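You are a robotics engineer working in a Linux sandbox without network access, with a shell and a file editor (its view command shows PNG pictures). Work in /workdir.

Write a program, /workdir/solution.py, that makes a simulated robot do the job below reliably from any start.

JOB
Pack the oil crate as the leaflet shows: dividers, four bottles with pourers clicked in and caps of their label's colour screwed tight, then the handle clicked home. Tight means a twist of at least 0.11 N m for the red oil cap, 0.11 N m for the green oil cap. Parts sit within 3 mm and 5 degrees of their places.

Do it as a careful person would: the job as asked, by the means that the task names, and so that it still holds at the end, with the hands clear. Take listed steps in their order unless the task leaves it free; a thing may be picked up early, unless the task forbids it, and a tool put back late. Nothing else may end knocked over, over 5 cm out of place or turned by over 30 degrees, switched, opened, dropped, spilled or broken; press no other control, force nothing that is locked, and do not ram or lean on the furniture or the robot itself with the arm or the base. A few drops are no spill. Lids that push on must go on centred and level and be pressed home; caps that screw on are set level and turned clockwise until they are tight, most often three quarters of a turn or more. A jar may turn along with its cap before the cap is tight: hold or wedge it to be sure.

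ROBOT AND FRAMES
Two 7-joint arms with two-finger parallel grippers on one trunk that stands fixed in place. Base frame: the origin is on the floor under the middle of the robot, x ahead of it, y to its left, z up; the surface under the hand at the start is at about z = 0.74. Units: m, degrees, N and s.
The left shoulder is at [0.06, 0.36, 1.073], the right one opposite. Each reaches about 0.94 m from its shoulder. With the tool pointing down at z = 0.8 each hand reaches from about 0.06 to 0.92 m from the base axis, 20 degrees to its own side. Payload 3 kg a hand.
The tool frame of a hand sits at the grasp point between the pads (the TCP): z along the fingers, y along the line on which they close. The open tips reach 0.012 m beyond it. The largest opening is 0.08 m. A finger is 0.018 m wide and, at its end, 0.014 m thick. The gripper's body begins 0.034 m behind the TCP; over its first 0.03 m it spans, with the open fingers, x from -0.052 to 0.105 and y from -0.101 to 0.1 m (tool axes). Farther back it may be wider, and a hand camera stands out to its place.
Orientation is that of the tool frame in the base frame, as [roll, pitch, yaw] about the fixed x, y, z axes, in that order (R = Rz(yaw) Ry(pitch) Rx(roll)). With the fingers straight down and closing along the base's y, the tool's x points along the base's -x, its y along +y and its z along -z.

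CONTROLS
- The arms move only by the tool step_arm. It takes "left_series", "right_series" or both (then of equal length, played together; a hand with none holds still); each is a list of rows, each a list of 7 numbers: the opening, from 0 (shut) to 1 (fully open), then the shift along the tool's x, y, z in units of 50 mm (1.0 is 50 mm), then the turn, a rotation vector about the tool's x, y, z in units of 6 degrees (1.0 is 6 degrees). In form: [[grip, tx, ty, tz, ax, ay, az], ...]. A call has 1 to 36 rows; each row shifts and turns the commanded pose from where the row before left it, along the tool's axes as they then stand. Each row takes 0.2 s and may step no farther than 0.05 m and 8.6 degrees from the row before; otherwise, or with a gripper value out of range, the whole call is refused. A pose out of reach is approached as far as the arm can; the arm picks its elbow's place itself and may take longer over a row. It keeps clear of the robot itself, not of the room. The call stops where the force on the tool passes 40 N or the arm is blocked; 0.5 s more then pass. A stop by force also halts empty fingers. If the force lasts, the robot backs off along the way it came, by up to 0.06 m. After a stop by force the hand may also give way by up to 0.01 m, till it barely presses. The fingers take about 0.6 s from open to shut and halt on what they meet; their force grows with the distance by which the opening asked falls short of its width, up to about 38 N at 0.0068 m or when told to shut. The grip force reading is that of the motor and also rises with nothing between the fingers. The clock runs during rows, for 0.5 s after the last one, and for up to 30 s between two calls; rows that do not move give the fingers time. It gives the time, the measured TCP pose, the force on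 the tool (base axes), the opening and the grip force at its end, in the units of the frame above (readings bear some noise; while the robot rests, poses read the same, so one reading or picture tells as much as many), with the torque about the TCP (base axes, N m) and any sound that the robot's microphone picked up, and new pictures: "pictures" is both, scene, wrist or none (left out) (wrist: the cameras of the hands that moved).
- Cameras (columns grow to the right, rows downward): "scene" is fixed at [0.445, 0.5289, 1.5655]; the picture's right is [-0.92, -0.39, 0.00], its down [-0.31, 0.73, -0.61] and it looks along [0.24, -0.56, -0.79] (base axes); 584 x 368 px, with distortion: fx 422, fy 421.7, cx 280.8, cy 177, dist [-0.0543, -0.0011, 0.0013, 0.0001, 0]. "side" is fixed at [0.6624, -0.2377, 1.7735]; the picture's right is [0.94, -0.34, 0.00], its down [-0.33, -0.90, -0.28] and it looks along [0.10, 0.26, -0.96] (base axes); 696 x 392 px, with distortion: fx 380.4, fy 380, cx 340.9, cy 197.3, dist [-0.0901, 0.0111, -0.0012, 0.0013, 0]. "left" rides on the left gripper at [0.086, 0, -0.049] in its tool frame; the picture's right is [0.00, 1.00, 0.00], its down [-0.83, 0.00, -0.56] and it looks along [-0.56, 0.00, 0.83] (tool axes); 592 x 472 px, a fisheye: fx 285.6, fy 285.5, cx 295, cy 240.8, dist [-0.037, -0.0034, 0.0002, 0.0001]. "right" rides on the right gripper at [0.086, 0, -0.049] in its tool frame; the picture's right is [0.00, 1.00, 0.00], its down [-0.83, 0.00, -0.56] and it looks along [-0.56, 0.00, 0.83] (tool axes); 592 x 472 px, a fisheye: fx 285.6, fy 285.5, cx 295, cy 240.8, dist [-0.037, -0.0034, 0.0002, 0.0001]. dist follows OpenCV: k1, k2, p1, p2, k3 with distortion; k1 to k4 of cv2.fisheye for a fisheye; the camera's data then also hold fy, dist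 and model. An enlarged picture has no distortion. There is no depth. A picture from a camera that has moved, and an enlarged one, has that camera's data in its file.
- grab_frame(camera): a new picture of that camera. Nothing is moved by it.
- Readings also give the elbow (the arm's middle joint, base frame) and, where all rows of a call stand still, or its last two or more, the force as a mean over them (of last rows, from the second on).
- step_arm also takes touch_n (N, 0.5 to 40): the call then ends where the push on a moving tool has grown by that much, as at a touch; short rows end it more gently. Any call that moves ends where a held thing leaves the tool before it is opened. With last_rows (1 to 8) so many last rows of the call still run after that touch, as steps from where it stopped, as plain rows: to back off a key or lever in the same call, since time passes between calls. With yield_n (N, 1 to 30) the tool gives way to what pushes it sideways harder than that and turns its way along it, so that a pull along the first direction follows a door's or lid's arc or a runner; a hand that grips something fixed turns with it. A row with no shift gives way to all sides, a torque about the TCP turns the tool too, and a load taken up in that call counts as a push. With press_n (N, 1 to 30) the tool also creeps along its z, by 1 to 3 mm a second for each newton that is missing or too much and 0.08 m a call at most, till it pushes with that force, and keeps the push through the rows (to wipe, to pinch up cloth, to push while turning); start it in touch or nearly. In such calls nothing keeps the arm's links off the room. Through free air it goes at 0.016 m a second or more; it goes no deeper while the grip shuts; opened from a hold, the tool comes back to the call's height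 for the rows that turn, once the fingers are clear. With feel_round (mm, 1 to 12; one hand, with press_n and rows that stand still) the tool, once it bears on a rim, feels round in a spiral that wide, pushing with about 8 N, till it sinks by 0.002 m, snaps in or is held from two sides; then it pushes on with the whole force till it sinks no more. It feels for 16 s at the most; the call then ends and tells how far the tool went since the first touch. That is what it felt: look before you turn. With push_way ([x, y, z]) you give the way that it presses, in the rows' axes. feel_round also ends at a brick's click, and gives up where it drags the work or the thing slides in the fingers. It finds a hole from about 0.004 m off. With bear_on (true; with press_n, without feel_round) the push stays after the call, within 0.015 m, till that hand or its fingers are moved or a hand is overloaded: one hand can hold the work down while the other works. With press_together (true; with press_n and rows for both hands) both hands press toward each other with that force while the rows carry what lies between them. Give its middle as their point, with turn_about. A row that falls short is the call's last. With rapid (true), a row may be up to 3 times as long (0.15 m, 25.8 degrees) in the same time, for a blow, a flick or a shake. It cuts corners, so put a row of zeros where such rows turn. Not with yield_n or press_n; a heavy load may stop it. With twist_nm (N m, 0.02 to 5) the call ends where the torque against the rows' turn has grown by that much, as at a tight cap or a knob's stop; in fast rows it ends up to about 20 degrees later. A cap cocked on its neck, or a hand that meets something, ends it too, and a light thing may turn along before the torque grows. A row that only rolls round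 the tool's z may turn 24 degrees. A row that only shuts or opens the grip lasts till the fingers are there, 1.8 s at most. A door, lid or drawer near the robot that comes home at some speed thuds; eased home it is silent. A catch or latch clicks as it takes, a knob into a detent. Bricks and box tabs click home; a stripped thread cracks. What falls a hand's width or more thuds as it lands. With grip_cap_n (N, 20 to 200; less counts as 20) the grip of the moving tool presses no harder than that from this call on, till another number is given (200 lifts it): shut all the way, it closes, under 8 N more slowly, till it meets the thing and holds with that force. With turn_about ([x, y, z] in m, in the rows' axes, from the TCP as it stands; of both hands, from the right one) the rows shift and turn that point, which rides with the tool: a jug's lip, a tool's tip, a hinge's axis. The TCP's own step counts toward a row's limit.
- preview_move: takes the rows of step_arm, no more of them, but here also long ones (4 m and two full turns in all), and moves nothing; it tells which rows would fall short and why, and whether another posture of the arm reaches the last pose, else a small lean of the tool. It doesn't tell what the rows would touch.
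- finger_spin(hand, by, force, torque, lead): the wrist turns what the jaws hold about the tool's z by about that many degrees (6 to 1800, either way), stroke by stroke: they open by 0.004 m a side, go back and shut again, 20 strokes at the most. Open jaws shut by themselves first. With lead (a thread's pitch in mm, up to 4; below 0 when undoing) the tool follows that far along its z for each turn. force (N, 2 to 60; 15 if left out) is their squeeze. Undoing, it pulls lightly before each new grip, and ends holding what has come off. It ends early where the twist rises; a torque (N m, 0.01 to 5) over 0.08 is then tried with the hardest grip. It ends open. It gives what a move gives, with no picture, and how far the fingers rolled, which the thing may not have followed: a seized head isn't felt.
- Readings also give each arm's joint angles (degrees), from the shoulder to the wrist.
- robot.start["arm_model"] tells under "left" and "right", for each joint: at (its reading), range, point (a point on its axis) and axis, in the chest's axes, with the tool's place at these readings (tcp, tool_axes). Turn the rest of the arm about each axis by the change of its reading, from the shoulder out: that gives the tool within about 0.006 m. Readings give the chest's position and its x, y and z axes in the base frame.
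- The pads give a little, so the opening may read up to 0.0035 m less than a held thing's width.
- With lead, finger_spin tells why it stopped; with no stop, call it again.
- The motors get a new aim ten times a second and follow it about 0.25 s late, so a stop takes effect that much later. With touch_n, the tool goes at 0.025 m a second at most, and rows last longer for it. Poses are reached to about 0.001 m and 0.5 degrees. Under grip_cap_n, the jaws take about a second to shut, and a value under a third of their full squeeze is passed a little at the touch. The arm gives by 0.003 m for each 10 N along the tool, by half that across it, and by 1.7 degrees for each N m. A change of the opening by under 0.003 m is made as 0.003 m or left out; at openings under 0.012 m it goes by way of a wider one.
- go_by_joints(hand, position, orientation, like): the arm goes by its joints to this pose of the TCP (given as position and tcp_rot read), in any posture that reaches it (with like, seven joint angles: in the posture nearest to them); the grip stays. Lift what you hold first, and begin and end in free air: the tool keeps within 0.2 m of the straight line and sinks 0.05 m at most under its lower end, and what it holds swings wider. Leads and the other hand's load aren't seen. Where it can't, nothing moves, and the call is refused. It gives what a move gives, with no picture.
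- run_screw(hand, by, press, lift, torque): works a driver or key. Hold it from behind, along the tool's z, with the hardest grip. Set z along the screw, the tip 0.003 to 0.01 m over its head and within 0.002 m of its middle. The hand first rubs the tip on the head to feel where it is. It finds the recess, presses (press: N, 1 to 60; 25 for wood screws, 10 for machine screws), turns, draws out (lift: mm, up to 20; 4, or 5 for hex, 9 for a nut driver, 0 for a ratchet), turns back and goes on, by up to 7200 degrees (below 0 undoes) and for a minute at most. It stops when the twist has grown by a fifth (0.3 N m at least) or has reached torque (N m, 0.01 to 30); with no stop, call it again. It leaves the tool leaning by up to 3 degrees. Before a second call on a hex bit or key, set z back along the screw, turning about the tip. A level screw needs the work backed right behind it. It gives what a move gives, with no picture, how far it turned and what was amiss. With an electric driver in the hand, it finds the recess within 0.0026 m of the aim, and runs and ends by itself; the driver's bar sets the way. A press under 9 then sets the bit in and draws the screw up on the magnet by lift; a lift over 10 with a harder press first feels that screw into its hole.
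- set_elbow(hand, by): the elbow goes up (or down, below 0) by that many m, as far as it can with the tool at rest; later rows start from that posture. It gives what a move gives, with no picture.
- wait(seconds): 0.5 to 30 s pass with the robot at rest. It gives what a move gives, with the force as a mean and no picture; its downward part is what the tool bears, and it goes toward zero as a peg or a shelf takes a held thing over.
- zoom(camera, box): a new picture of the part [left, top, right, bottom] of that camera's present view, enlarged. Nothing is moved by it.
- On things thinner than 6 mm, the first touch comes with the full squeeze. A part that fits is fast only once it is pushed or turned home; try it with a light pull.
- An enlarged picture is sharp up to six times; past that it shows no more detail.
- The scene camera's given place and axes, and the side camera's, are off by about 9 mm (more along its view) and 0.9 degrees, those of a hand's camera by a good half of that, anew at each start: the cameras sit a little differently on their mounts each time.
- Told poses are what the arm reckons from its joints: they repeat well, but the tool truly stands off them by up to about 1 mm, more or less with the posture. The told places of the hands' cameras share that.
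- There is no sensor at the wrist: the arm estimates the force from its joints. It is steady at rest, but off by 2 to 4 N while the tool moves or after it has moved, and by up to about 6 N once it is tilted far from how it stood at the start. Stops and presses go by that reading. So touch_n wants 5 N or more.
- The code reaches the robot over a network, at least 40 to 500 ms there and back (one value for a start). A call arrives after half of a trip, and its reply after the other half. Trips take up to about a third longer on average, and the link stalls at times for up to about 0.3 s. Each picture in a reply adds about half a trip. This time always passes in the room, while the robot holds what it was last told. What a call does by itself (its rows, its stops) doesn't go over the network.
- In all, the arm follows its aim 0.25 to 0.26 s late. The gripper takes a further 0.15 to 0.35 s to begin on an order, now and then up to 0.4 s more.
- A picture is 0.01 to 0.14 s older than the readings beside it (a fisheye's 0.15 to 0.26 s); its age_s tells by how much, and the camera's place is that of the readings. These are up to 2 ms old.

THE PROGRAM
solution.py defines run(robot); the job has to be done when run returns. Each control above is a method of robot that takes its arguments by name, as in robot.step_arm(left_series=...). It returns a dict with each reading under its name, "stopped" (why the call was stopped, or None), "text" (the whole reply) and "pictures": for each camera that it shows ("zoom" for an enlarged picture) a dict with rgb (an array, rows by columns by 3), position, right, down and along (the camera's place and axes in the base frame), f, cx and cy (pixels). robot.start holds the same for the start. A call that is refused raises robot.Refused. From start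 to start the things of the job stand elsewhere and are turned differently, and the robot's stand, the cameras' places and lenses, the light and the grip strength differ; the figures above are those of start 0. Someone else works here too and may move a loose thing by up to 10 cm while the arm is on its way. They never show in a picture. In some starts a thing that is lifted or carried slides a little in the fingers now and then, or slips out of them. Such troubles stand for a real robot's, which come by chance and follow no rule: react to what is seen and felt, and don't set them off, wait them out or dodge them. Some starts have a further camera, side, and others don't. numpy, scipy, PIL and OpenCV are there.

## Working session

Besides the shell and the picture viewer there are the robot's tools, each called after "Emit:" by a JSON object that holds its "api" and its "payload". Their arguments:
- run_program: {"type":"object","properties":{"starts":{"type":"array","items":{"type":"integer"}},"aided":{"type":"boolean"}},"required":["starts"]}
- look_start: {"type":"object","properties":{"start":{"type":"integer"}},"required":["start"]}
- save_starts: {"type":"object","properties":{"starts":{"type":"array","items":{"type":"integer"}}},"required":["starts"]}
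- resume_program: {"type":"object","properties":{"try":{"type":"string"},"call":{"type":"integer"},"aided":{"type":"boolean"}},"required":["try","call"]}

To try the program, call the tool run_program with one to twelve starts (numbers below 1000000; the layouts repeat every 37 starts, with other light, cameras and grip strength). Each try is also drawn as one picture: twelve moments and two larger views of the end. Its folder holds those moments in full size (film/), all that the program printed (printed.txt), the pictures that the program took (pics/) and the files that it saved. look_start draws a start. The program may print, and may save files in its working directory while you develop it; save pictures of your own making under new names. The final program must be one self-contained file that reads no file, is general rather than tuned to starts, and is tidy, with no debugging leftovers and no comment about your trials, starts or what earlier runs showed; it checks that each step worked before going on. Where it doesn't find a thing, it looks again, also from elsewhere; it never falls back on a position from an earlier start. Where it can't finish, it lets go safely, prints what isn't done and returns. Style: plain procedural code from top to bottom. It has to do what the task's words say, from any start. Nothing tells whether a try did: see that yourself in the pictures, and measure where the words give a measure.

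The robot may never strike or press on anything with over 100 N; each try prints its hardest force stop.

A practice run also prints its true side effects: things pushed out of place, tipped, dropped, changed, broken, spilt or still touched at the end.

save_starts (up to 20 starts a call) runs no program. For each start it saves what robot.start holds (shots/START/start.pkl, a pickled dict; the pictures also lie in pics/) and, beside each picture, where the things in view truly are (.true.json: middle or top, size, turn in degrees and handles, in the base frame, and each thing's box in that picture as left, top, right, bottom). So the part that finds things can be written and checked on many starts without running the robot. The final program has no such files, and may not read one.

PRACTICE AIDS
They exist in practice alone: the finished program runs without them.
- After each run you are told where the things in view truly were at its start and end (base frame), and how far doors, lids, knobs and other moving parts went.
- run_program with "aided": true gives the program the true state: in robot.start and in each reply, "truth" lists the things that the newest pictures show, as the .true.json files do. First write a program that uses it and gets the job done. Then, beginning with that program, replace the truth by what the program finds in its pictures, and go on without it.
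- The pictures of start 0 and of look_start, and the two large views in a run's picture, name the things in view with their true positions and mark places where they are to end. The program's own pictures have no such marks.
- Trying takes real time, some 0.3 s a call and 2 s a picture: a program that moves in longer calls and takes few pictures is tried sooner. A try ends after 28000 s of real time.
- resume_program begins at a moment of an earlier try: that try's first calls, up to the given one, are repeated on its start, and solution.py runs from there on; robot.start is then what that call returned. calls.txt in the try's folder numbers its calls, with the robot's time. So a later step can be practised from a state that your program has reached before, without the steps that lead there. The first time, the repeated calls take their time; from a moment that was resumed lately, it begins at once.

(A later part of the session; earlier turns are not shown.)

View /workdir/runs/081_start275/film.png

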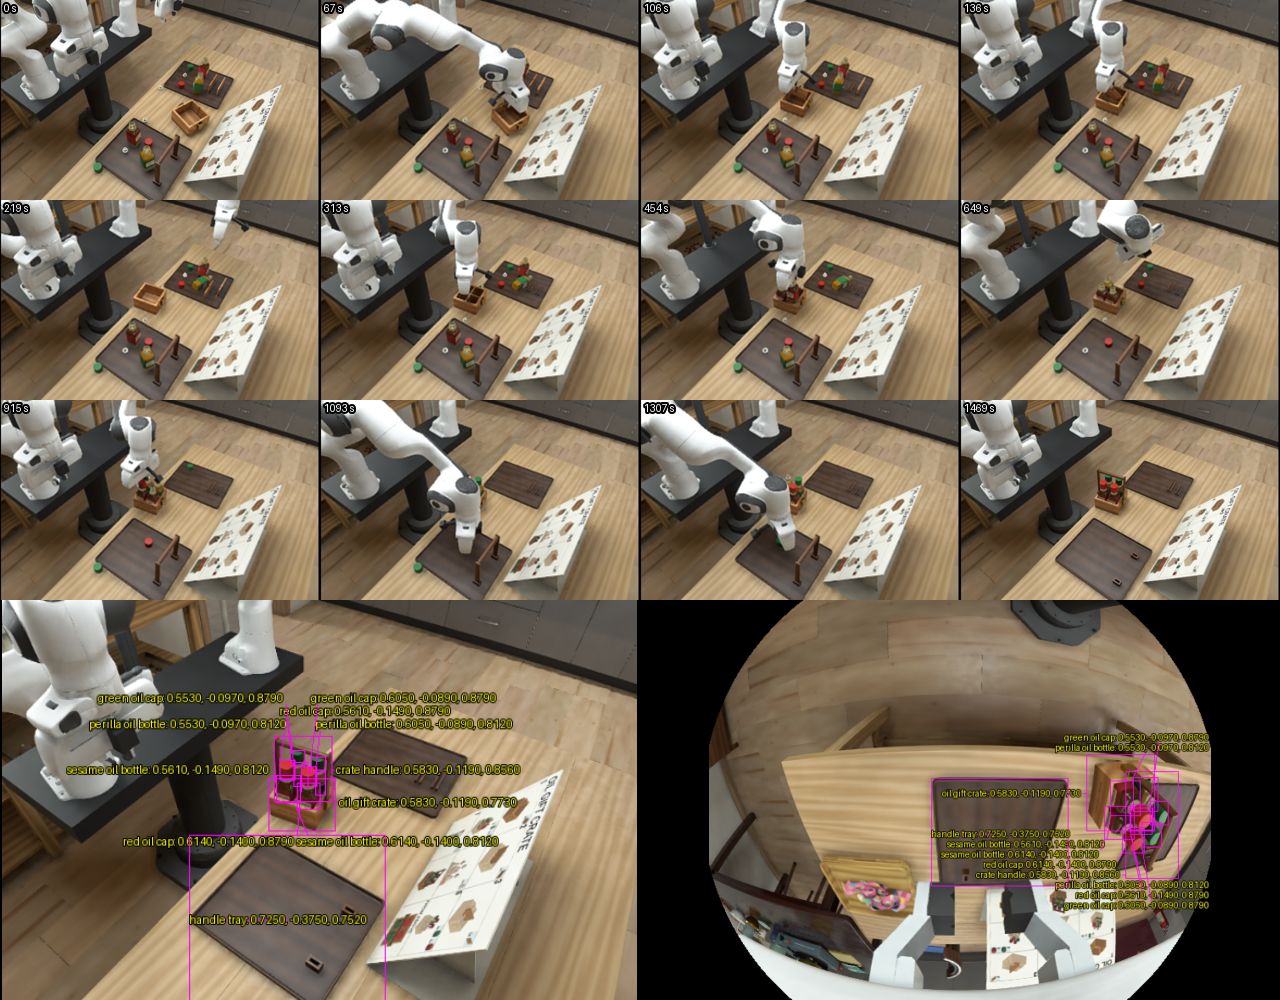

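```bash
cd /workdir && ls runs/081_start275/pics | grep png | tr '\n' ' ' | cut -c1-3500; echo; sed -n 60,72p runs/081_start275/calls.txt; cat runs/081_start275/printed.txt
```

```text
000_left.png 000_right.png 000_scene.png 000_side.png 003_left.png 003_right.png 005_left.png 005_right.png 006_left.png 006_right.png 008_left.png 008_right.png 009_left.png 009_right.png 013_right.png 022_right.png 027_right.png 030_left.png 037_left.png 038_left.png 044_left.png 052_left.png 064_left.png 083_left.png 083_right.png 084_left.png 084_right.png 086_left.png 086_right.png 087_left.png 087_right.png 088_left.png 088_right.png 093_left.png 094_left.png 096_left.png 103_left.png 104_left.png 113_left.png 114_left.png 116_left.png 121_left.png 123_left.png 131_left.png 132_left.png 134_left.png 140_left.png 142_left.png 143_zoom.png 152_left.png 153_zoom.png 156_right.png 162_right.png 166_left.png 166_right.png 168_left.png 168_right.png 169_left.png 169_right.png 170_left.png 170_right.png 171_left.png 171_right.png 174_left.png 175_left.png 176_left.png 179_right.png 184_right.png 185_right.png 186_zoom.png 195_right.png 196_zoom.png 197_right.png 203_right.png 205_right.png 206_zoom.png 214_right.png 215_zoom.png 217_left.png 226_left.png 227_right.png 238_left.png 238_right.png 239_left.png 239_right.png 241_left.png 241_right.png 242_left.png 242_right.png 243_left.png 243_right.png 246_left.png 247_left.png 248_left.png 254_left.png 255_right.png 256_right.png 266_right.png 267_right.png 268_zoom.png 279_right.png 280_zoom.png 281_right.png 282_zoom.png 288_right.png 289_right.png 290_zoom.png 300_right.png 301_zoom.png 302_right.png 303_zoom.png 308_right.png 310_right.png 311_zoom.png 321_right.png 322_zoom.png 323_right.png 324_zoom.png 330_right.png 331_right.png 332_zoom.png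 345_right.png 346_zoom.png 348_left.png 349_zoom.png 355_left.png 356_left.png 357_zoom.png 365_left.png 366_zoom.png 376_left.png 377_zoom.png 378_left.png 379_zoom.png 384_left.png 385_left.png 387_zoom.png 407_left.png 408_zoom.png 409_left.png 410_zoom.png 415_left.png 417_left.png 418_zoom.png 445_left.png 446_zoom.png 448_right.png 450_zoom.png 455_right.png 456_right.png 457_zoom.png 480_right.png 481_zoom.png 482_right.png 483_zoom.png 488_right.png 492_left.png 492_right.png 493_left.png 493_right.png 495_left.png 495_right.png 496_left.png 496_right.png 497_left.png 497_right.png 500_right.png 501_right.png 503_right.png 504_zoom.png 509_right.png 513_right.png 514_right.png 515_right.png 517_zoom.png 524_right.png 525_right.png 526_zoom.png 546_right.png 547_zoom.png 548_right.png 553_right.png 554_right.png 555_zoom.png 566_right.png 567_zoom.png 

60 164.4 s step_arm
61 165.7 s step_arm
62 168.0 s step_arm
63 169.7 s step_arm
64 175.0 s step_arm
65 178.7 s step_arm
66 181.0 s step_arm
67 184.9 s step_arm
68 189.0 s step_arm
69 218.9 s step_arm
70 224.0 s go_by_joints
71 227.7 s step_arm
72 231.9 s step_arm
Trouble: the divider won't go in.
Trouble: the arm was stopped: stopped in row 3 (left hand): the force on the tool passed its limit at 40 N (the readings are from after the stop); the commanded pose is now the measured one.
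Trouble: the red bottle slipped out of the right hand.
Trouble: the green bottle can't be made out in the fingers.
Trouble: the green cap slipped out of the right hand.
The crate is packed.
```

```bash
cd /workdir && sed -n '2140,2441p' solution.py
```

```text
    return False


# ---------------------------------------------------------------- packing

# For each family: how far above its seat it begins to go in, from how much higher the seat is looked at,
# how far above the seat it may come to rest before it is made fast, and how often it is tried.
ENTRY = {"divider": 0.058, "bottle": 0.058, "pourer": 0.008, "cap": 0.0145, "handle": 0.024}
LOOK_FROM = {"divider": 0.02, "bottle": 0.015, "pourer": 0.022, "cap": 0.036, "handle": 0.015}
RESTS_WITHIN = {"divider": 0.003, "bottle": 0.004, "pourer": 0.005, "cap": 0.0115, "handle": 0.007}
ATTEMPTS = {"divider": 4, "bottle": 4, "pourer": 6, "cap": 8, "handle": 4}

# Where the attempts aim, in the tool's axes, from the measured place.
FEELING_ROUND = np.array([(0, 0), (1.2, 0), (-1.2, 0), (0, 0), (0, 1), (0, -1), (2.4, 0), (-2.4, 0)]) / 1000

# A part that has gone in this deep is let go and looked at: it may have slid in the fingers and be home already.
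SURELY_IN = 0.036

# In N m: well above the 0.11 that counts as tight.
CAP_TWIST = 0.28


def make_seats():
    """Where each part belongs, in the order of the leaflet: in the crate's axes, or in those of the part below."""
    def seat(kind, pose, stage, below=None):
        return SimpleNamespace(kind=kind, pose=pose, stage=stage, below=below, part=None, done=False, by_feel=False)

    seats = [seat("divider", upright(0, 0, 0.008), 0),
             seat("divider", upright(0, 0, 0.064, 90) @ frame(turn=(180, 0, 0)), 1)]
    for x in (-0.02725, 0.02725):
        for y, colour in ((-0.02725, "green"), (0.02725, "red")):
            bottle = seat(colour + " bottle", upright(x, y, 0.008), 2)
            pourer = seat("pourer", upright(0, 0, 0.12), 3, bottle)
            seats += [bottle, pourer, seat(colour + " cap", upright(0, 0, -0.004), 4, pourer)]
    return sorted(seats + [seat("handle", upright(0, 0, 0.036), 5)], key=lambda seat: seat.stage)


def plan_packing(seats):
    """The cheapest way to fill one of the seats, or to go on with a part that is in its seat but not yet fast."""
    plans = []
    for thing in world.things:
        fitting = [seat for seat in seats
                   if seat.kind == thing.kind and (seat.part is thing or not (seat.part or thing.seat))]
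        for hand in HANDS if fitting and not is_toppled(thing) else ():
            options = pick_options(hand, thing)
            for seat in fitting:
                beneath = [parent_of(seat), parent_of(seat.below)] if seat.below else []
                plan = plan_move(options, turned_alike(seat_pose(seat), 15 if is_round(thing) else 180), beneath)
                if plan:
                    plan.seat, plan.turn = seat, inverse(seat_pose(seat)) @ plan.target
                    plans.append(plan)
    return min(plans, key=lambda plan: plan.cost + 0.5 * (plan.hand not in world.busy), default=None)


def aim_of(plan):
    """The tool pose that brings the held part to its seat, as both were last measured."""
    return seat_pose(plan.seat) @ plan.turn @ inverse(plan.thing.grip)


def measure_both(plan, view):
    """Measures the held part and its seat in the same pictures, so that the camera's errors cancel.

    A part that isn't made out is taken afresh; if that doesn't help, it is felt into its seat as it was gripped.
    """
    thing, parent = plan.thing, parent_of(plan.seat)
    check_crate(view)
    if family(thing) not in GRIP_RANGES:
        return
    views = [view, enlarge(view, np.vstack([cloud_of(thing), cloud_in(plan.seat)]))]
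    if not measure_grip(thing, views) and not plan.seat.by_feel:
        plan.seat.by_feel = True
        raise Trouble(f"the {thing.kind} can't be made out in the fingers")
    if parent is not world.crate:
        relocate(parent, shifted(parent.pose, seat_pose(parent.seat)[:3, 3] - parent.pose[:3, 3]))
        locate(parent, views, 0.0025, 2, 0.0001)


def height_over(hand, goal):
    return tool_of(hand)[2, 3] - goal[2, 3]


def nudge_down(hand, goal, height):
    """Pushes lightly toward a height over the goal, and wiggles if resisted; tells whether the tool got there."""
    play({hand: rows_through(hand, [shifted(goal, height * UP)], 0.003)})
    if is_held_up(hand):
        wiggle(hand)
    return not is_held_up(hand)


def push_down(hand, goal, rests_within, wiggles=5):
    """Feels down toward the goal, with a wiggle where the part sticks; tells whether it got there."""
    for wiggles_left in range(wiggles, -1, -1):
        feel(hand, -(height_over(hand, goal) + 0.008) * UP, 6)
        if height_over(hand, goal) < rests_within:
            return True
        if not (wiggles_left and nudge_down(hand, goal, height_over(hand, goal) - 0.003)):
            break
    return False


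def ease_in(hand, goal, entry, rests_within):
    """Lowers the held part into a narrow place; tells whether it went all the way.

    A divider that sticks after the first stretch is only turning in the fingers, so it isn't wiggled further.
    """
    sort = family(held_by(hand))
    if sort == "cap":
        feel(hand, -(height_over(hand, goal) + 0.002) * UP, 6)
        return height_over(hand, goal) < rests_within
    if feel(hand, (entry + 0.004 - height_over(hand, goal)) * UP, 8):
        return False
    return (all(nudge_down(hand, goal, max(entry - depth, rests_within)) for depth in (0.003, 0.006))
            and push_down(hand, goal, rests_within, 5 * (sort != "divider")))


def lower_into_seat(plan):
    hand, kind = plan.hand, family(plan.thing)
    over = (ENTRY[kind] + LOOK_FROM[kind]) * UP
    packed = np.vstack([cloud_of(thing) for thing in world.things if thing.seat or thing is world.crate])
    lift(hand, 0.025)
    clear = shifted(aim_of(plan), (packed[:, 2].max() + 0.03 - cloud_in(plan.seat)[:, 2].min()) * UP)
    check_crate(look(hand, *route(hand, within_reach(hand, clear))))
    for aside in FEELING_ROUND[:ATTEMPTS[kind]]:
        measure_both(plan, look(hand, *route_down(hand, shifted(aim_of(plan), over))))
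        goal = aim_of(plan) @ frame((*aside, 0))
        move_exactly(hand, shifted(goal, over))
        if ease_in(hand, goal, ENTRY[kind], RESTS_WITHIN[kind]):
            return
        depth = ENTRY[kind] - height_over(hand, goal)
        if depth > SURELY_IN:
            return
        move(hand, shifted(goal, over), stride=0.02)
        if kind == "divider" and depth > 0.004:
            break
    raise Trouble(f"the {plan.thing.kind} won't go in")


def click_home(hand):
    """Presses the held part into its seat; tells whether it was heard to click."""
    return any("snap" in play({hand: still(hand, 10)}, press_n=30)["text"] for _ in range(2))


def twists_hard(hand, turn):
    """Turns the gripped cap slowly, bearing down on it so that the crate stays put; tells whether the twist rose."""
    reply = play({hand: still(hand, 3) + turning(hand, 3, turn // 3)}, press_n=20, twist_nm=CAP_TWIST)
    return "torque" in (reply["stopped"] or "")


def screw_tight(hand):
    """Runs the held cap down its three turns of thread; tells whether it was found tight twice at one angle.

    The bottle turns along till it wedges in its cell, so it is turned back toward the middle of that play.
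    """
    x, y, _ = world.aim[hand][:3, 3]
    play({hand: turning(hand, 7, 4)}, press_n=5)
    held_by(hand).holder = None
    call("finger_spin", hand=hand, by=930, torque=CAP_TWIST, lead=3)
    for _ in range(5):
        place = vec(x, y, tool_of(hand)[2, 3])
        set_opening(hand, GRIP_WIDTH["cap"] + RELEASE_PLAY)
        move(hand, tool_pose(place, middle_yaw(hand, place) + 50))
        set_opening(hand, 0)
        if twists_hard(hand, 99):
            play({hand: turning(hand, -1.5, 2)})
            if twists_hard(hand, 12):
                play({hand: turning(hand, -0.9, 2)})
                return True
    return False


def is_home(hand, seat):
    """Looks at a part that was just let go; tells whether it sits right in its seat."""
    view = look(hand)
    if family(seat.part) == "divider":
        place, (yaw, _) = world.aim[hand][:3, 3] + 0.045 * UP, angles_of(hand, world.aim[hand])
        across = tool_pose(place, yaw + np.copysign(70, middle_yaw(hand, place) - yaw))
        views = [view, look(hand, *route(hand, across))]
    else:
        views = [view, enlarge(view, cloud_of(seat.part))]
    if family(seat.part) == "cap":
        about_cap = frame(tool_of(hand)[:3, 3])
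        ranges, spreads = (0.003, 0.003, 0, 0, 0, 24), (0.003, 0.003, 0.0005, 0, 0, 4)
        relocate(world.crate, fit_pose(world.crate, [view], ranges, spreads, about_cap)[0])
    check_crate(view)
    if family(seat.part) == "divider" and hangs_cocked(seat.part, views):
        return False
    if not locate(seat.part, views, 0.004, 4, 0.003):
        raise Trouble(f"the {seat.kind} isn't seen in its place")
    miss = middle_of(seat.part) - apply(seat_pose(seat), SHAPES[seat.kind].middle)
    if np.linalg.norm(miss[:2]) > 0.005 or miss[2] > 0.003:
        return False
    relocate(seat.part, shifted(seat.part.pose, -miss[2] * UP))
    return True


def pack(plan):
    hand, thing, seat = plan.hand, plan.thing, plan.seat
    again = seat.part is thing
    take(plan)
    if not again:
        lower_into_seat(plan)
        thing.seat, seat.part = seat, thing
    if family(thing) == "cap":
        fast = tilt_of(tool_of(hand)) > 178.5 and screw_tight(hand)
    elif family(thing) in ("pourer", "handle"):
        fast = click_home(hand) or again
    else:
        fast = not again or push_down(hand, aim_of(plan), RESTS_WITHIN[family(thing)])
    height = 0 if fast else max(0, height_over(hand, aim_of(plan)))
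    let_go(hand, thing, shifted(seat_pose(seat) @ plan.turn, height * UP))
    seat.done = is_home(hand, seat) and fast
    if again and not seat.done:
        raise Trouble(f"the {thing.kind} isn't fast in its place")


def make_packable(thing):
    """Does one step toward bringing a loose part to where it can be taken for packing; tells whether it could."""
    if has_fallen(thing):
        return can_park(thing) and park(thing) or slide_clear(thing)
    return can_park(thing) and not is_toppled(thing) and not all_pick_options(thing) and park(thing)


def work_on(seats):
    """Does the next thing that brings one of these seats closer to being done."""
    if stand_up_toppled() or draw_tray_closer() or bring_crate_closer():
        return
    plan = plan_packing([seat for seat in seats if seat.part] or seats)
    if plan and not plan.blockers:
        pack(plan)
    elif not (plan and clear_way(plan) or any(map(make_packable, world.things)) or drag_crate()):
        raise Trouble(f"no way is found to pack a {seats[0].kind}")


def put_back(thing):
    """Returns a held thing to where it was taken; if it was turned upright since, it is stood on a free place."""
    hand, around = thing.holder, obstacles()
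    rest = resting(thing.kind, (180 * (thing.grip[2, 2] > 0), 0, 0))
    targets = [thing.origin]
    if tilt_of(thing.origin @ inverse(thing.grip)) < 180 - STEEPEST_LEAN:
        targets = [target @ rest for place in free_places(thing, NOTHING) for target in turned_alike(place, 30)]
    costs = [rate(hand, target @ inverse(thing.grip), world.held_width[hand], around)[0] for target in targets]
    target = targets[np.argmin(np.round(costs))]
    goal, entry = target @ inverse(thing.grip), STANDS[thing.kind][1] - 0.005 if thing.kind in STANDS else 0.002
    make_way_for(hand)
    move(hand, *route(hand, shifted(goal, (entry + 0.03) * UP)))
    ease_in(hand, goal, entry, 0.002)
    let_go(hand, thing, target)


def free_hands():
    for hand in HANDS:
        if held_by(hand):
            put_back(held_by(hand))
        elif world.opening[hand] == 0:
            set_opening(hand, width_of(hand) + RELEASE_PLAY)


def clear_hands():
    for hand in HANDS:
        send_home(hand)


# ---------------------------------------------------------------- the whole job

MOST_STEPS = 90
MOST_TROUBLES = 10


def begin(robot):
    world.robot, world.reading = robot, dict(robot.start)
    world.aim = {hand: tool_of(hand) for hand in HANDS}
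    world.mount = {hand: NOMINAL_MOUNT for hand in HANDS}
    world.wood = {hand: np.zeros(3, np.float32) for hand in HANDS}
    world.opening = {hand: FULL_OPENING for hand in HANDS}
    world.held_width, world.busy = {}, set()
    world.things, world.trays, world.stands, world.crate = [], [], [], None
    world.fixtures, world.tray_drawn, world.failed_picks, world.dropped = NOTHING, False, [], []
    world.seats = make_seats()


def run(robot):
    begin(robot)
    must_look, troubles = True, 0
    for _ in range(MOST_STEPS):
        if not open_seats() or troubles == MOST_TROUBLES:
            break
        try:
            if must_look:
                free_hands()
                look_over_table()
            must_look = False
            work_on(open_seats())
        except (Trouble, robot.Refused) as trouble:
            print(f"Trouble: {trouble}.")
            must_look, troubles = True, troubles + 1
    for last_step in (free_hands, free_hands, clear_hands):
        try:
            last_step()
        except (Trouble, robot.Refused) as trouble:
            print(f"Trouble: {trouble}.")
    undone = [seat.kind for seat in world.seats if not seat.done]
    print("Not done: " + ", ".join(undone) + "." if undone else "The crate is packed.")
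```

```bash
cd /workdir && python - <<'E'
import cv2,numpy as np
d='runs/081_start275/pics/'
def sheet(names,out,w=420):
    ims=[]
    for n in names:
        im=cv2.imread(d+n+'.png');im=cv2.resize(im,(w,int(w*472/592)));cv2.putText(im,n,(4,16),0,0.55,(0,255,255),2);ims.append(im)
    while len(ims)%3: ims.append(ims[0]*0)
    cv2.imwrite(out,np.vstack([np.hstack(ims[i:i+3]) for i in range(0,len(ims),3)]))
sheet(['030_left','037_left','038_left','044_left','052_left','064_left','083_left','084_left','086_left'],'/tmp/k275.png')
sheet(['279_right','280_zoom','301_zoom','322_zoom','346_zoom','377_zoom'],'/tmp/p275.png')
E
sed -n '1843,1945p' solution.py
```

```text
# ---------------------------------------------------------------- taking and putting

NOTHING = np.zeros((1, 3))


def way_back(tool):
    """A direction in which to draw back from a hold: along the fingers, and upward as far as their gap allows."""
    return (UP - tool[2, 1] * tool[:3, 1] - tool[:3, 2]) / 2


def close_on(plan, back):
    """Brings the open fingers over the last stretch to a thing, and shuts them on it."""
    hand, thing = plan.hand, plan.thing
    pick = thing.pose @ plan.hold @ plan.lean
    move_exactly(hand, shifted(pick, back))
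    if feel(hand, -back, 8):
        raise Trouble(f"the hand met something on its way to the {thing.kind}")
    set_opening(hand, 0)
    if abs(width_of(hand) - plan.width) > plan.slack:
        raise Trouble(f"the fingers didn't close well on the {thing.kind}")
    miss = inverse(tool_of(hand)) @ pick
    thing.grip = frame(miss[:3, 3] * (1, 0, 1), turn_of(miss) * (0, 1, 0)) @ inverse(plan.hold)
    thing.holder, world.held_width[hand] = hand, plan.width


def pick_up(plan):
    hand, thing = plan.hand, plan.thing
    make_way_for(hand)
    world.failed_picks.append((hand, plan.pick))
    world.opening[hand] = min(plan.width + GRIP_PLAY[family(thing)], FULL_OPENING)
    view = look(hand, *route(hand, shifted(plan.pick, 0.04 * way_back(plan.pick))))
    if thing.seat and thing.seat.done:
        check_crate(view)
    elif not locate(thing, [enlarge(view, cloud_of(thing)) if is_round(thing) else view], 0.008, 6, 0.0003):
        raise Trouble(f"the {thing.kind} isn't where it was")
    thing.origin = thing.pose
    close_on(plan, 0.028 * way_back(plan.pick))
    world.failed_picks.pop()


def pass_on(plan):
    """Holds a pinched thing out to the other hand, which takes it by its top; the empty hand then draws back.

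    The giving hand's picture isn't used for a bottle, whose foot fills it.
    """
    giver, hand, thing = plan.passing.hand, plan.hand, plan.thing
    lift(giver, 0.025)
    view = look(giver, *route(giver, plan.meeting @ plan.passing.hold))
    views = [] if family(thing) == "bottle" else [view]
    world.busy.add(hand)
    world.opening[hand] = plan.width + GRIP_PLAY[family(thing)]
    try:
        for back in (0.12, 0.05):
            if not measure_grip(thing, views + [look(hand, thing.pose @ plan.hold @ frame((0, 0, -back)))], "pinch"):
                raise Trouble(f"the {thing.kind} can't be made out in the fingers")
        close_on(plan, -0.028 * (thing.pose @ plan.hold)[:3, 2])
    finally:
        for empty in filter(lambda either: not held_by(either), HANDS):
            set_opening(empty, width_of(empty) + RELEASE_PLAY)
            move(empty, world.aim[empty] @ frame((0, 0, -0.08)), stride=0.02)
    make_way_for(hand)


def take(plan):
    pick_up(plan.passing or plan)
    if plan.passing:
        pass_on(plan)


def let_go(hand, thing, pose):
    """Opens the fingers around a thing that now rests at this pose, and draws back."""
    thing.holder = None
    relocate(thing, pose)
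    set_opening(hand, world.held_width[hand] + RELEASE_PLAY)
    move(hand, shifted(world.aim[hand], 0.045 * way_back(world.aim[hand])), stride=0.02)


def set_down(plan):
    """Carries the held thing to a free place and stands it there, or as nearly as the hand can."""
    hand, thing, righted = plan.hand, plan.thing, is_toppled(plan.thing)
    lift(hand, 0.025)
    view = look(hand, *route(hand, shifted(plan.put, 0.012 * UP)))
    if righted:
        lowest = min(cloud_of(thing)[:, 2].min(), apply(tool_of(hand), HAND_CORNERS)[:, 2].min() - 0.001)
        feel(hand, (level_at(plan.target[:3, 3]) + 0.0005 - lowest) * UP, 6)
        let_go(hand, thing, thing.pose)
        inspect(thing)
        return
    if family(thing) in GRIP_RANGES and measure_grip(thing, [view, enlarge(view, cloud_of(thing))]):
        move(hand, shifted(plan.target @ inverse(thing.grip), 0.008 * UP))
    feel(hand, -0.02 * UP, 6)
    let_go(hand, thing, plan.target)
    if not locate(thing, [look(hand)], 0.008, 8, 0.0003):
        raise Trouble(f"the {thing.kind} doesn't stand where it was put")


def free_places(thing, needed):
    """Poses at which a loose thing can stand clear of the points that are needed for other work, best first."""
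    model = SHAPES[thing.kind]
    radius = np.linalg.norm(model.cloud[:, :2], axis=1).max() + 0.02 * is_toppled(thing)
    spots = thing.pose[:3, 3] + grid(span(0.5, 0.01), span(0.5, 0.01), [0])
    spots = spots[(room_at(spots) > radius + 0.005) & (from_shoulders(spots).min(0) < 0.78)]
```

View /tmp/k275.png

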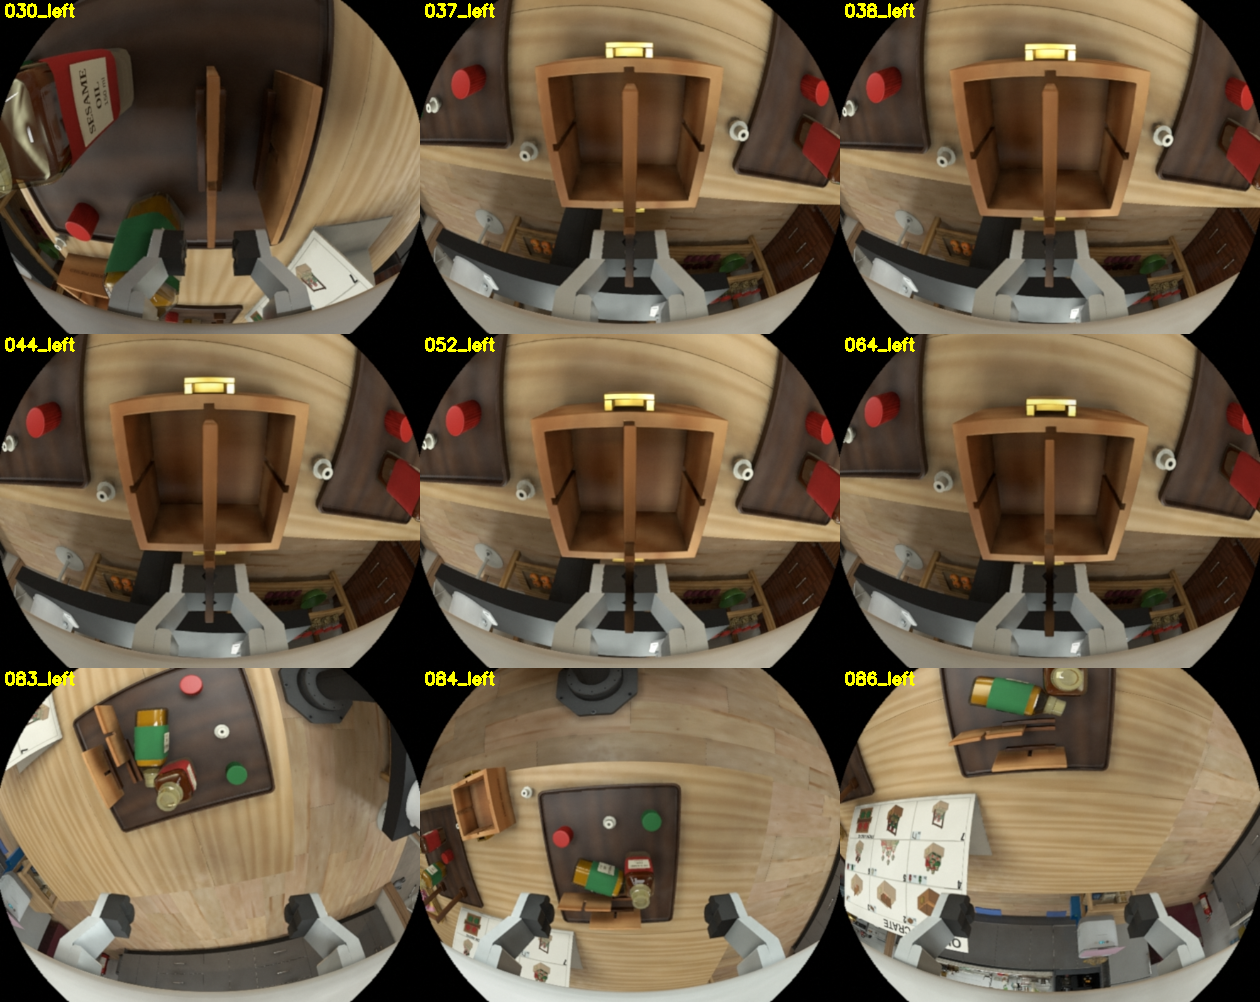

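View /tmp/p275.png

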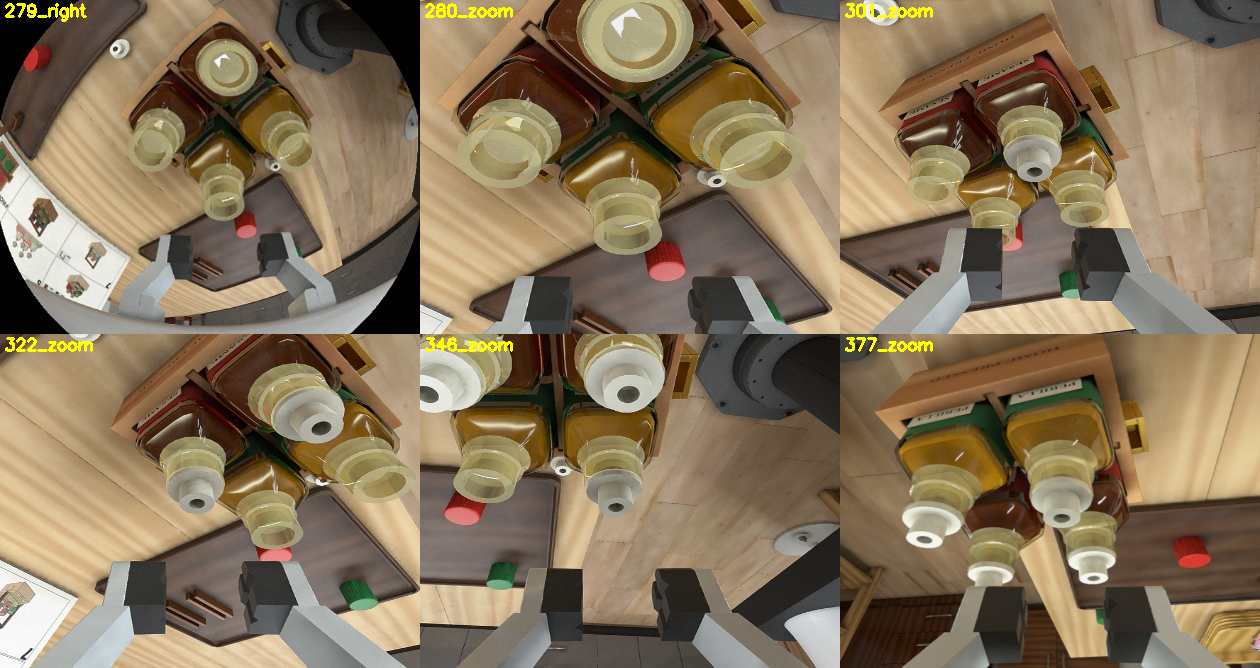

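```bash
cd /workdir && ls tools dev | tr '\n' ' '; echo; ls runs/081_start272/pics | grep png | tr '\n' ' ' | cut -c1-1300; echo; sed -n '1558,1842p' solution.py
```

```text
dev: base.py cal0.py cal1.py cal2.py cal3.py cal4.py cal5.py col0.py col1.py dv.py e0.py fall.py fam_b.py fb.py fc.py fd.py fing.pkl fv.py fz.py hook.py mounts.pkl mounts2.pkl ms.pkl plan_map.py pv.py pw.py px.py py1.py pz.py solution_run073.py solution_v13.py solution_v14.py t1.py t10.py t11.py t12.py t13.py t14.py t15.py t16.py t17.py t18.py t19.py t2.py t20.py t21.py t22.py t23.py t24.py t25.py t26.py t27.py t28.py t29.py t3.py t30.py t31.py t32.py t4.py t40.py t41.py t42.py t43.py t44.py t45.py t46.py t47.py t48.py t49.py t5.py t50.py t51.py t52.py t53.py t54.py t55.py t56.py t57.py t58.py t59.py t6.py t60.py t61.py t62.py t7.py t8.py t9.py x1.py x10.py x11.py x12.py x13.py x14.py x15.py x16.py x2.py x3.py x4.py x5.py x6.py x7.py x8.py x9.py  tools: after.sh ed.py geo.py mont.py p.sh sm.py tol.py tr.py 
000_left.png 000_right.png 000_scene.png 000_side.png 003_left.png 003_right.png 005_left.png 005_right.png 006_left.png 006_right.png 008_left.png 008_right.png 009_left.png 009_right.png 014_left.png 021_left.png 026_left.png 027_left.png 034_left.png 036_left.png 046_left.png 047_left.png 049_left.png 055_left.png 057_left.png 067_left.png 068_left.png 069_left.png 077_left.png 078_left.png 079_zoom.png 092_left.png 093_zoom.png 094_left.png 101_left.png 103_left.png 104_zoom.png 115_left.png 116_zoom.png 119_right.png 124_right.png 126_right.png 127_zoom.png 136_right.png 137_zoom.png 138_right.png 144_right.png 145_right.png 146_zoom.png 156_right.png 158_zoom.png 159_right.png 160_zoom.png 165_right.png 167_right.png 168_zoom.png 180_right.png 181_zoom.png 182_right.png 183_zoom.png 189_right.png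 191_right.png 192_zoom.png 204_right.png 205_zoom.png 206_right.png 207_zoom.png 216_left.png 216_right.png 217_left.png 217_right.png 218_left.png 218_right.png 219_left.png 219_right.png 220_left.png 220_right.png 224_right.png 225_zoom.png 230_right.png 231_right.png 232_zoom.png 243_right.png 244_zoom.png 245_right.png 246_zoom.png 252_right.png 253_right.png 254_zoom.png 264_right.png 266_zoom.png 267_right.png 268_zoom.png 273_right.png 274_right.png 275_zoom.png 316_right.pn


# ---------------------------------------------------------------- keeping track of things

# Poses of the right hand for looking over the table (x, y, yaw, lean); the left hand mirrors them.
SURVEY = [(0.66, -0.34, -75, (0, 0, 0)), (0.60, -0.32, 0, (0, 15, 0)), (0.80, -0.32, 0, (0, -12, 0)),
          (0.70, -0.28, 80, (15, 0, 0)), (0.76, -0.32, 170, (0, 0, 0))]

# How far a held thing is searched for, and how far it is likely to have slid: shifts and turns in the tool's axes.
# A held divider is seen only edge-on, which tells too little.
GRIP_RANGES = {"bottle": (0, 0, 0.003, 3, 8, 6), "pourer": (0.003, 0, 0.002, 0, 12, 0), "cap": (0.003, 0, 0, 0, 10, 0),
               "handle": (0.006, 0, 0, 8, 5, 0), "pinch": (0.006, 0, 0.003, 8, 10, 0)}
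GRIP_SPREADS = {"bottle": (0.001, 0.0003, 0.001, 1, 2, 3), "pourer": (0.001, 0.0003, 0.001, 1, 3, 0),
                "cap": (0.001, 0.0003, 0.0002, 1, 3, 0), "handle": (0.002, 0.0003, 0.001, 4, 2, 0.5),
                "pinch": (0.003, 0.0005, 0.002, 3, 4, 1)}


def survey(attempt):
    """Pictures of the table from both hands; each further attempt takes them from other places."""
    aside = 0.06 * heading(137 * attempt) * (attempt > 0)
    views = []
    for x, y, yaw, lean in SURVEY:
        goals = {"right": tool_pose(vec(x, y, 1.03) + aside, yaw, lean),
                 "left": tool_pose(vec(x, -0.14 - y, 1.03) + aside, -yaw, vec(*lean) * (-1, 1, 1))}
        series = {hand: rows_through(hand, [within_reach(hand, goals[hand])], 0.045) + still(hand, 2) for hand in HANDS}
        pictures = play(series, "wrist")["pictures"]
        views += [view_from(hand, pictures[hand]) for hand in HANDS]
    return views


def parent_of(seat):
    return seat.below.part if seat.below else world.crate


def seat_pose(seat):
    return parent_of(seat).pose @ seat.pose


def cloud_in(seat):
    return apply(seat_pose(seat), SHAPES[seat.kind].cloud)


def open_seats():
    """The seats of the present step that still need work."""
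    seats = [seat for seat in world.seats if not seat.done]
    return [seat for seat in seats if seat.stage == seats[0].stage]


def loose_things():
    return [thing for thing in world.things if thing is not world.crate and not thing.seat]


def relocate(thing, pose):
    """Notes a thing's new pose, and that of all that is packed in it."""
    change = pose @ inverse(thing.pose)
    for other in world.things:
        if other.seat and parent_of(other.seat) is thing:
            relocate(other, change @ other.pose)
    thing.pose = pose


def forget(thing):
    world.things.remove(thing)
    if thing.seat:
        thing.seat.part = None


def put_on_level(thing):
    """Sets the height of a loose thing by the surface on which it rests."""
    points = cloud_of(thing)
    lowest = points[:, 2].min()
    gap = level_at(points[points[:, 2] < lowest + 0.002].mean(0)) - lowest
    if abs(gap) < (0.01 if is_round(thing) or slant_of(thing.pose) < 12 else 0.004):
        relocate(thing, shifted(thing.pose, gap * UP))


def locate(thing, views, shift, turn, rise, least=FAIR_FIT):
    """Measures a resting thing anew close to where it was; tells whether it is there."""
    pose, quality = fit_resting(thing, views, shift, turn, rise)
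    if quality < CLEAR_FIT[family(thing)] and not thing.seat:
        wider = fit_resting(thing, views, 2.5 * shift, 2.5 * turn, rise)
        pose, quality = max((pose, quality + 0.03), wider, key=lambda fit: fit[1])
    if quality > least[family(thing)]:
        relocate(thing, pose)
    return quality > least[family(thing)]


def check_crate(view):
    if not locate(world.crate, [view], 0.006, 4, 0.001):
        raise Trouble("the crate isn't where it was")


def measure_grip(thing, views, sort=None):
    """Measures how a thing sits in the fingers; tells whether it was seen."""
    sort, before = sort or family(thing), thing.grip
    ranges, spreads = vec(*GRIP_RANGES[sort]), vec(*GRIP_SPREADS[sort])

    def fit_from(slip, searching=True):
        thing.grip = slip @ before
        grip, quality, count = fit_pose(thing, views, searching * ranges, spreads, np.eye(4))
        return quality * min(1, count / 20), grip

    quality, grip = max(fit_from(np.eye(4)), fit_from(np.eye(4), False), key=lambda fit: fit[0])
    if quality < max(0.56, CLEAR_FIT[family(thing)]):
        ranges[2], spreads[[0, 2]] = 0.003, 0.002
        asides = [0] if ranges[0] else span(0.005, 0.005)
        slips = [frame((aside, 0, sunk), (0, pitch, 0))
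                 for aside, sunk, pitch in grid(asides, 0.005 + span(0.01, 0.005), span(14, 14))]
        quality, grip = max([(quality + 0.1, grip), *map(fit_from, slips)], key=lambda fit: fit[0])
    thing.grip = grip if quality > 0.45 else before
    thing.pose = tool_of(thing.holder) @ thing.grip
    return quality > 0.45


def calibrate(views):
    """Finds out how the hand cameras sit and see, and finds the crate on the way."""
    own = {hand: [view for view in views if view.hand == hand] for hand in HANDS}
    for hand in HANDS:
        calibrate_on_fingers(hand, own[hand])
        measure_wood(hand, own[hand])
    if find_missing(views, "crate"):
        world.crate = world.things[0]
        for hand in HANDS:
            calibrate_on_crate(hand, own[hand])


def find_crate_again(views):
    """Looks for a crate that has been moved, with all that is in it; tells whether it was found."""
    crate, things = world.crate, world.things
    world.things = [thing for thing in things if thing.holder]
    found = find_missing(views, "crate")
    world.things = things
    if found:
        turn = wrap(yaw_of(found[0].pose) - yaw_of(crate.pose), 180)
        relocate(crate, upright(*found[0].pose[:3, 3], yaw_of(crate.pose) + turn))
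    return bool(found) and locate(crate, nearest_views(crate, views, 4), 0.004, 3, 0.002)


def has_strayed(hand, limit=60):
    """Tells of an empty arm whether its elbow has wandered far from the usual posture, in which it reads truest."""
    return abs(world.reading[hand + "_joint angles"][2]) > limit and not held_by(hand)


def send_home(hand):
    home = tool_pose(HOME[hand], 0)
    play({hand: rows_through(hand, route(hand, home))})
    if has_strayed(hand, 25) and tool_of(hand)[2, 3] > 1.02:
        with suppress(world.robot.Refused):
            call("go_by_joints", hand=hand, position=list(HOME[hand]), orientation=[180, 0, 180], like=USUAL_POSTURE)
    if not is_at(hand, home, 0.01, 5):
        move(hand, *route(hand, home))


def make_way_for(hand):
    for either in HANDS:
        if has_strayed(either) or either in world.busy - {hand}:
            send_home(either)
    world.busy = {hand}


def close_view(hand, place, turn):
    """A picture from as close over a place as there is room, with the wrist turned this far from its middle."""
    poses = [within_reach(hand, tool_pose(place + rise * UP, middle_yaw(hand, place) + turn))
             for rise in np.arange(0.06, 0.25, 0.02)]
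    points = obstacles()[0]
    clear = (pose for pose in poses if gaps_to_hand(apply(inverse(pose), points), FULL_OPENING).min() > 0.02)
    return look(hand, *route(hand, next(clear, poses[-1])))


def inspect(thing, earlier_views=()):
    """Looks closely at how a thing rests near its place: from two sides, then from others till it is made out."""
    place = middle_of(thing)
    hand, area = "left" if place[1] > -0.05 else "right", area_around(place, 0.06 + SHAPES[thing.kind].high[2] / 2)
    make_way_for(hand)
    world.opening[hand] = FULL_OPENING
    for turns in ((-50, 50), (115, 15), (-15, -115)):
        views = [close_view(hand, place, turn) for turn in turns]
        forget(thing)
        if is_round(thing):
            found = find_missing(views, thing.kind, area)
        else:
            found = accept(fallen_fits([*views, *earlier_views], thing.kind, area, [thing.pose]), GOOD_FIT)
        if found:
            put_on_level(found[0])
            return
        world.things.append(thing)
    forget(thing)
    raise Trouble(f"the {thing.kind} can't be made out")


def find_in_seat(seat, views):
    """Looks whether a missing part has dropped into this seat."""
    thing, fits = Thing(seat.kind, None, seat=seat), []
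    for height in (0, 0.005, 0.01, 0.015):
        thing.pose = shifted(seat_pose(seat), height * UP)
        fits.append(fit_resting(thing, nearest_views(thing, views, 4), 0.002, 2, 0.003))
    thing.pose, quality = max(fits, key=lambda fit: fit[1])
    if quality > GOOD_FIT[family(thing)]:
        seat.part = thing
        world.things.append(thing)


def hangs_cocked(divider, views):
    """Looks whether a divider in truth hangs with one end on the crate's rim; if so, it counts as loose there."""
    seated, fits = divider.pose, []
    seated_quality = fit_resting(divider, views, 0.004, 4, 0.003)[1]
    for pitch in span(30, 10):
        aslant = turned_in_place("divider", seat_pose(divider.seat), (0, pitch, 0))
        divider.pose = shifted(aslant, (0.058 - 0.001 * abs(pitch)) * UP)
        pivot = divider.pose @ frame(SHAPES["divider"].middle)
        fits.append(fit_pose(divider, views, (0.008, 0, 0.008, 0, 6, 0), (0.005, 0.001, 0.005, 1, 5, 1), pivot))
    divider.pose, quality, _ = max(fits, key=lambda fit: fit[1])
    if quality < seated_quality + 0.1:
        divider.pose = seated
        return False
    divider.seat.part, divider.seat = None, None
    return True


def tell_dividers_apart(views):
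    """Settles which way up the standing dividers are; where their slots hardly show, as the open seats want them."""
    dividers = [thing for thing in loose_things() if thing.kind == "divider" and slant_of(thing.pose) < 20]
    wanted = {tilt_of(seat.pose) > 90 for seat in world.seats if seat.kind == "divider" and not seat.part}
    fits = []
    for divider in dividers:
        fits.append([])
        for pose in (divider.pose, turned_in_place("divider", divider.pose, (180, 0, 0))):
            divider.pose = pose
            fits[-1].append(fit_resting(divider, nearest_views(divider, views, 8), 0, 0))

    def merit(choice):
        return sum(quality for _, quality in choice) + 0.05 * len(wanted & {tilt_of(pose) > 90 for pose, _ in choice})

    for divider, (pose, _) in zip(dividers, max(product(*fits), key=merit)):
        divider.pose = pose


def take_stock(views):
    """Brings the list of things up to date; returns the kinds that are still missing."""
    world.trays = find_trays(views, cells_of(AREA)) or world.trays
    if not (locate(world.crate, nearest_views(world.crate, views, 4), 0.008, 8, 0.002) or find_crate_again(views)):
        return ["crate"]
    unsure = []
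    for thing in world.things:
        if thing is not world.crate and not (thing.seat and thing.seat.done):
            least = FAIR_FIT if thing.seat else CLEAR_FIT
            if not locate(thing, nearest_views(thing, views, 4), 0.008, 8, 0.002, least):
                unsure.append(thing)
    for thing in unsure:
        forget(thing)
    for seat in open_seats():
        if not seat.part and missing_count(seat.kind):
            find_in_seat(seat, views)
    for kind in COUNTS:
        find_missing(views, kind, hints=[thing.pose for thing in unsure + world.dropped[-1:] if thing.kind == kind])
    tell_dividers_apart(views)
    for thing in world.things:
        if not thing.seat:
            put_on_level(thing)
    return [kind for kind in COUNTS if missing_count(kind)]


def look_over_table():
    for hand in HANDS:
        world.opening[hand] = FULL_OPENING
        lift(hand, max(0, 1.03 - tool_of(hand)[2, 3]))
    for hand in filter(has_strayed, HANDS):
        send_home(hand)
    world.busy = set(HANDS)
    for attempt in range(4):
        views = survey(attempt)
        if not world.crate:
            calibrate(views)
        missing = take_stock(views) if world.crate else ["crate"]
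        if not missing:
            break
    else:
        raise Trouble("can't find: " + ", ".join(missing))
    if not world.stands:
        world.stands = [(thing.pose.copy(), *STANDS[thing.kind]) for thing in world.things if thing.kind in STANDS]
    map_table(views)
    for thing in list(world.things):
        leans = not is_round(thing) and slant_of(thing.pose) > (12 if thing.kind == "divider" else 0.1)
        if not thing.seat and (is_toppled(thing) or leans):
            inspect(thing, views)
```

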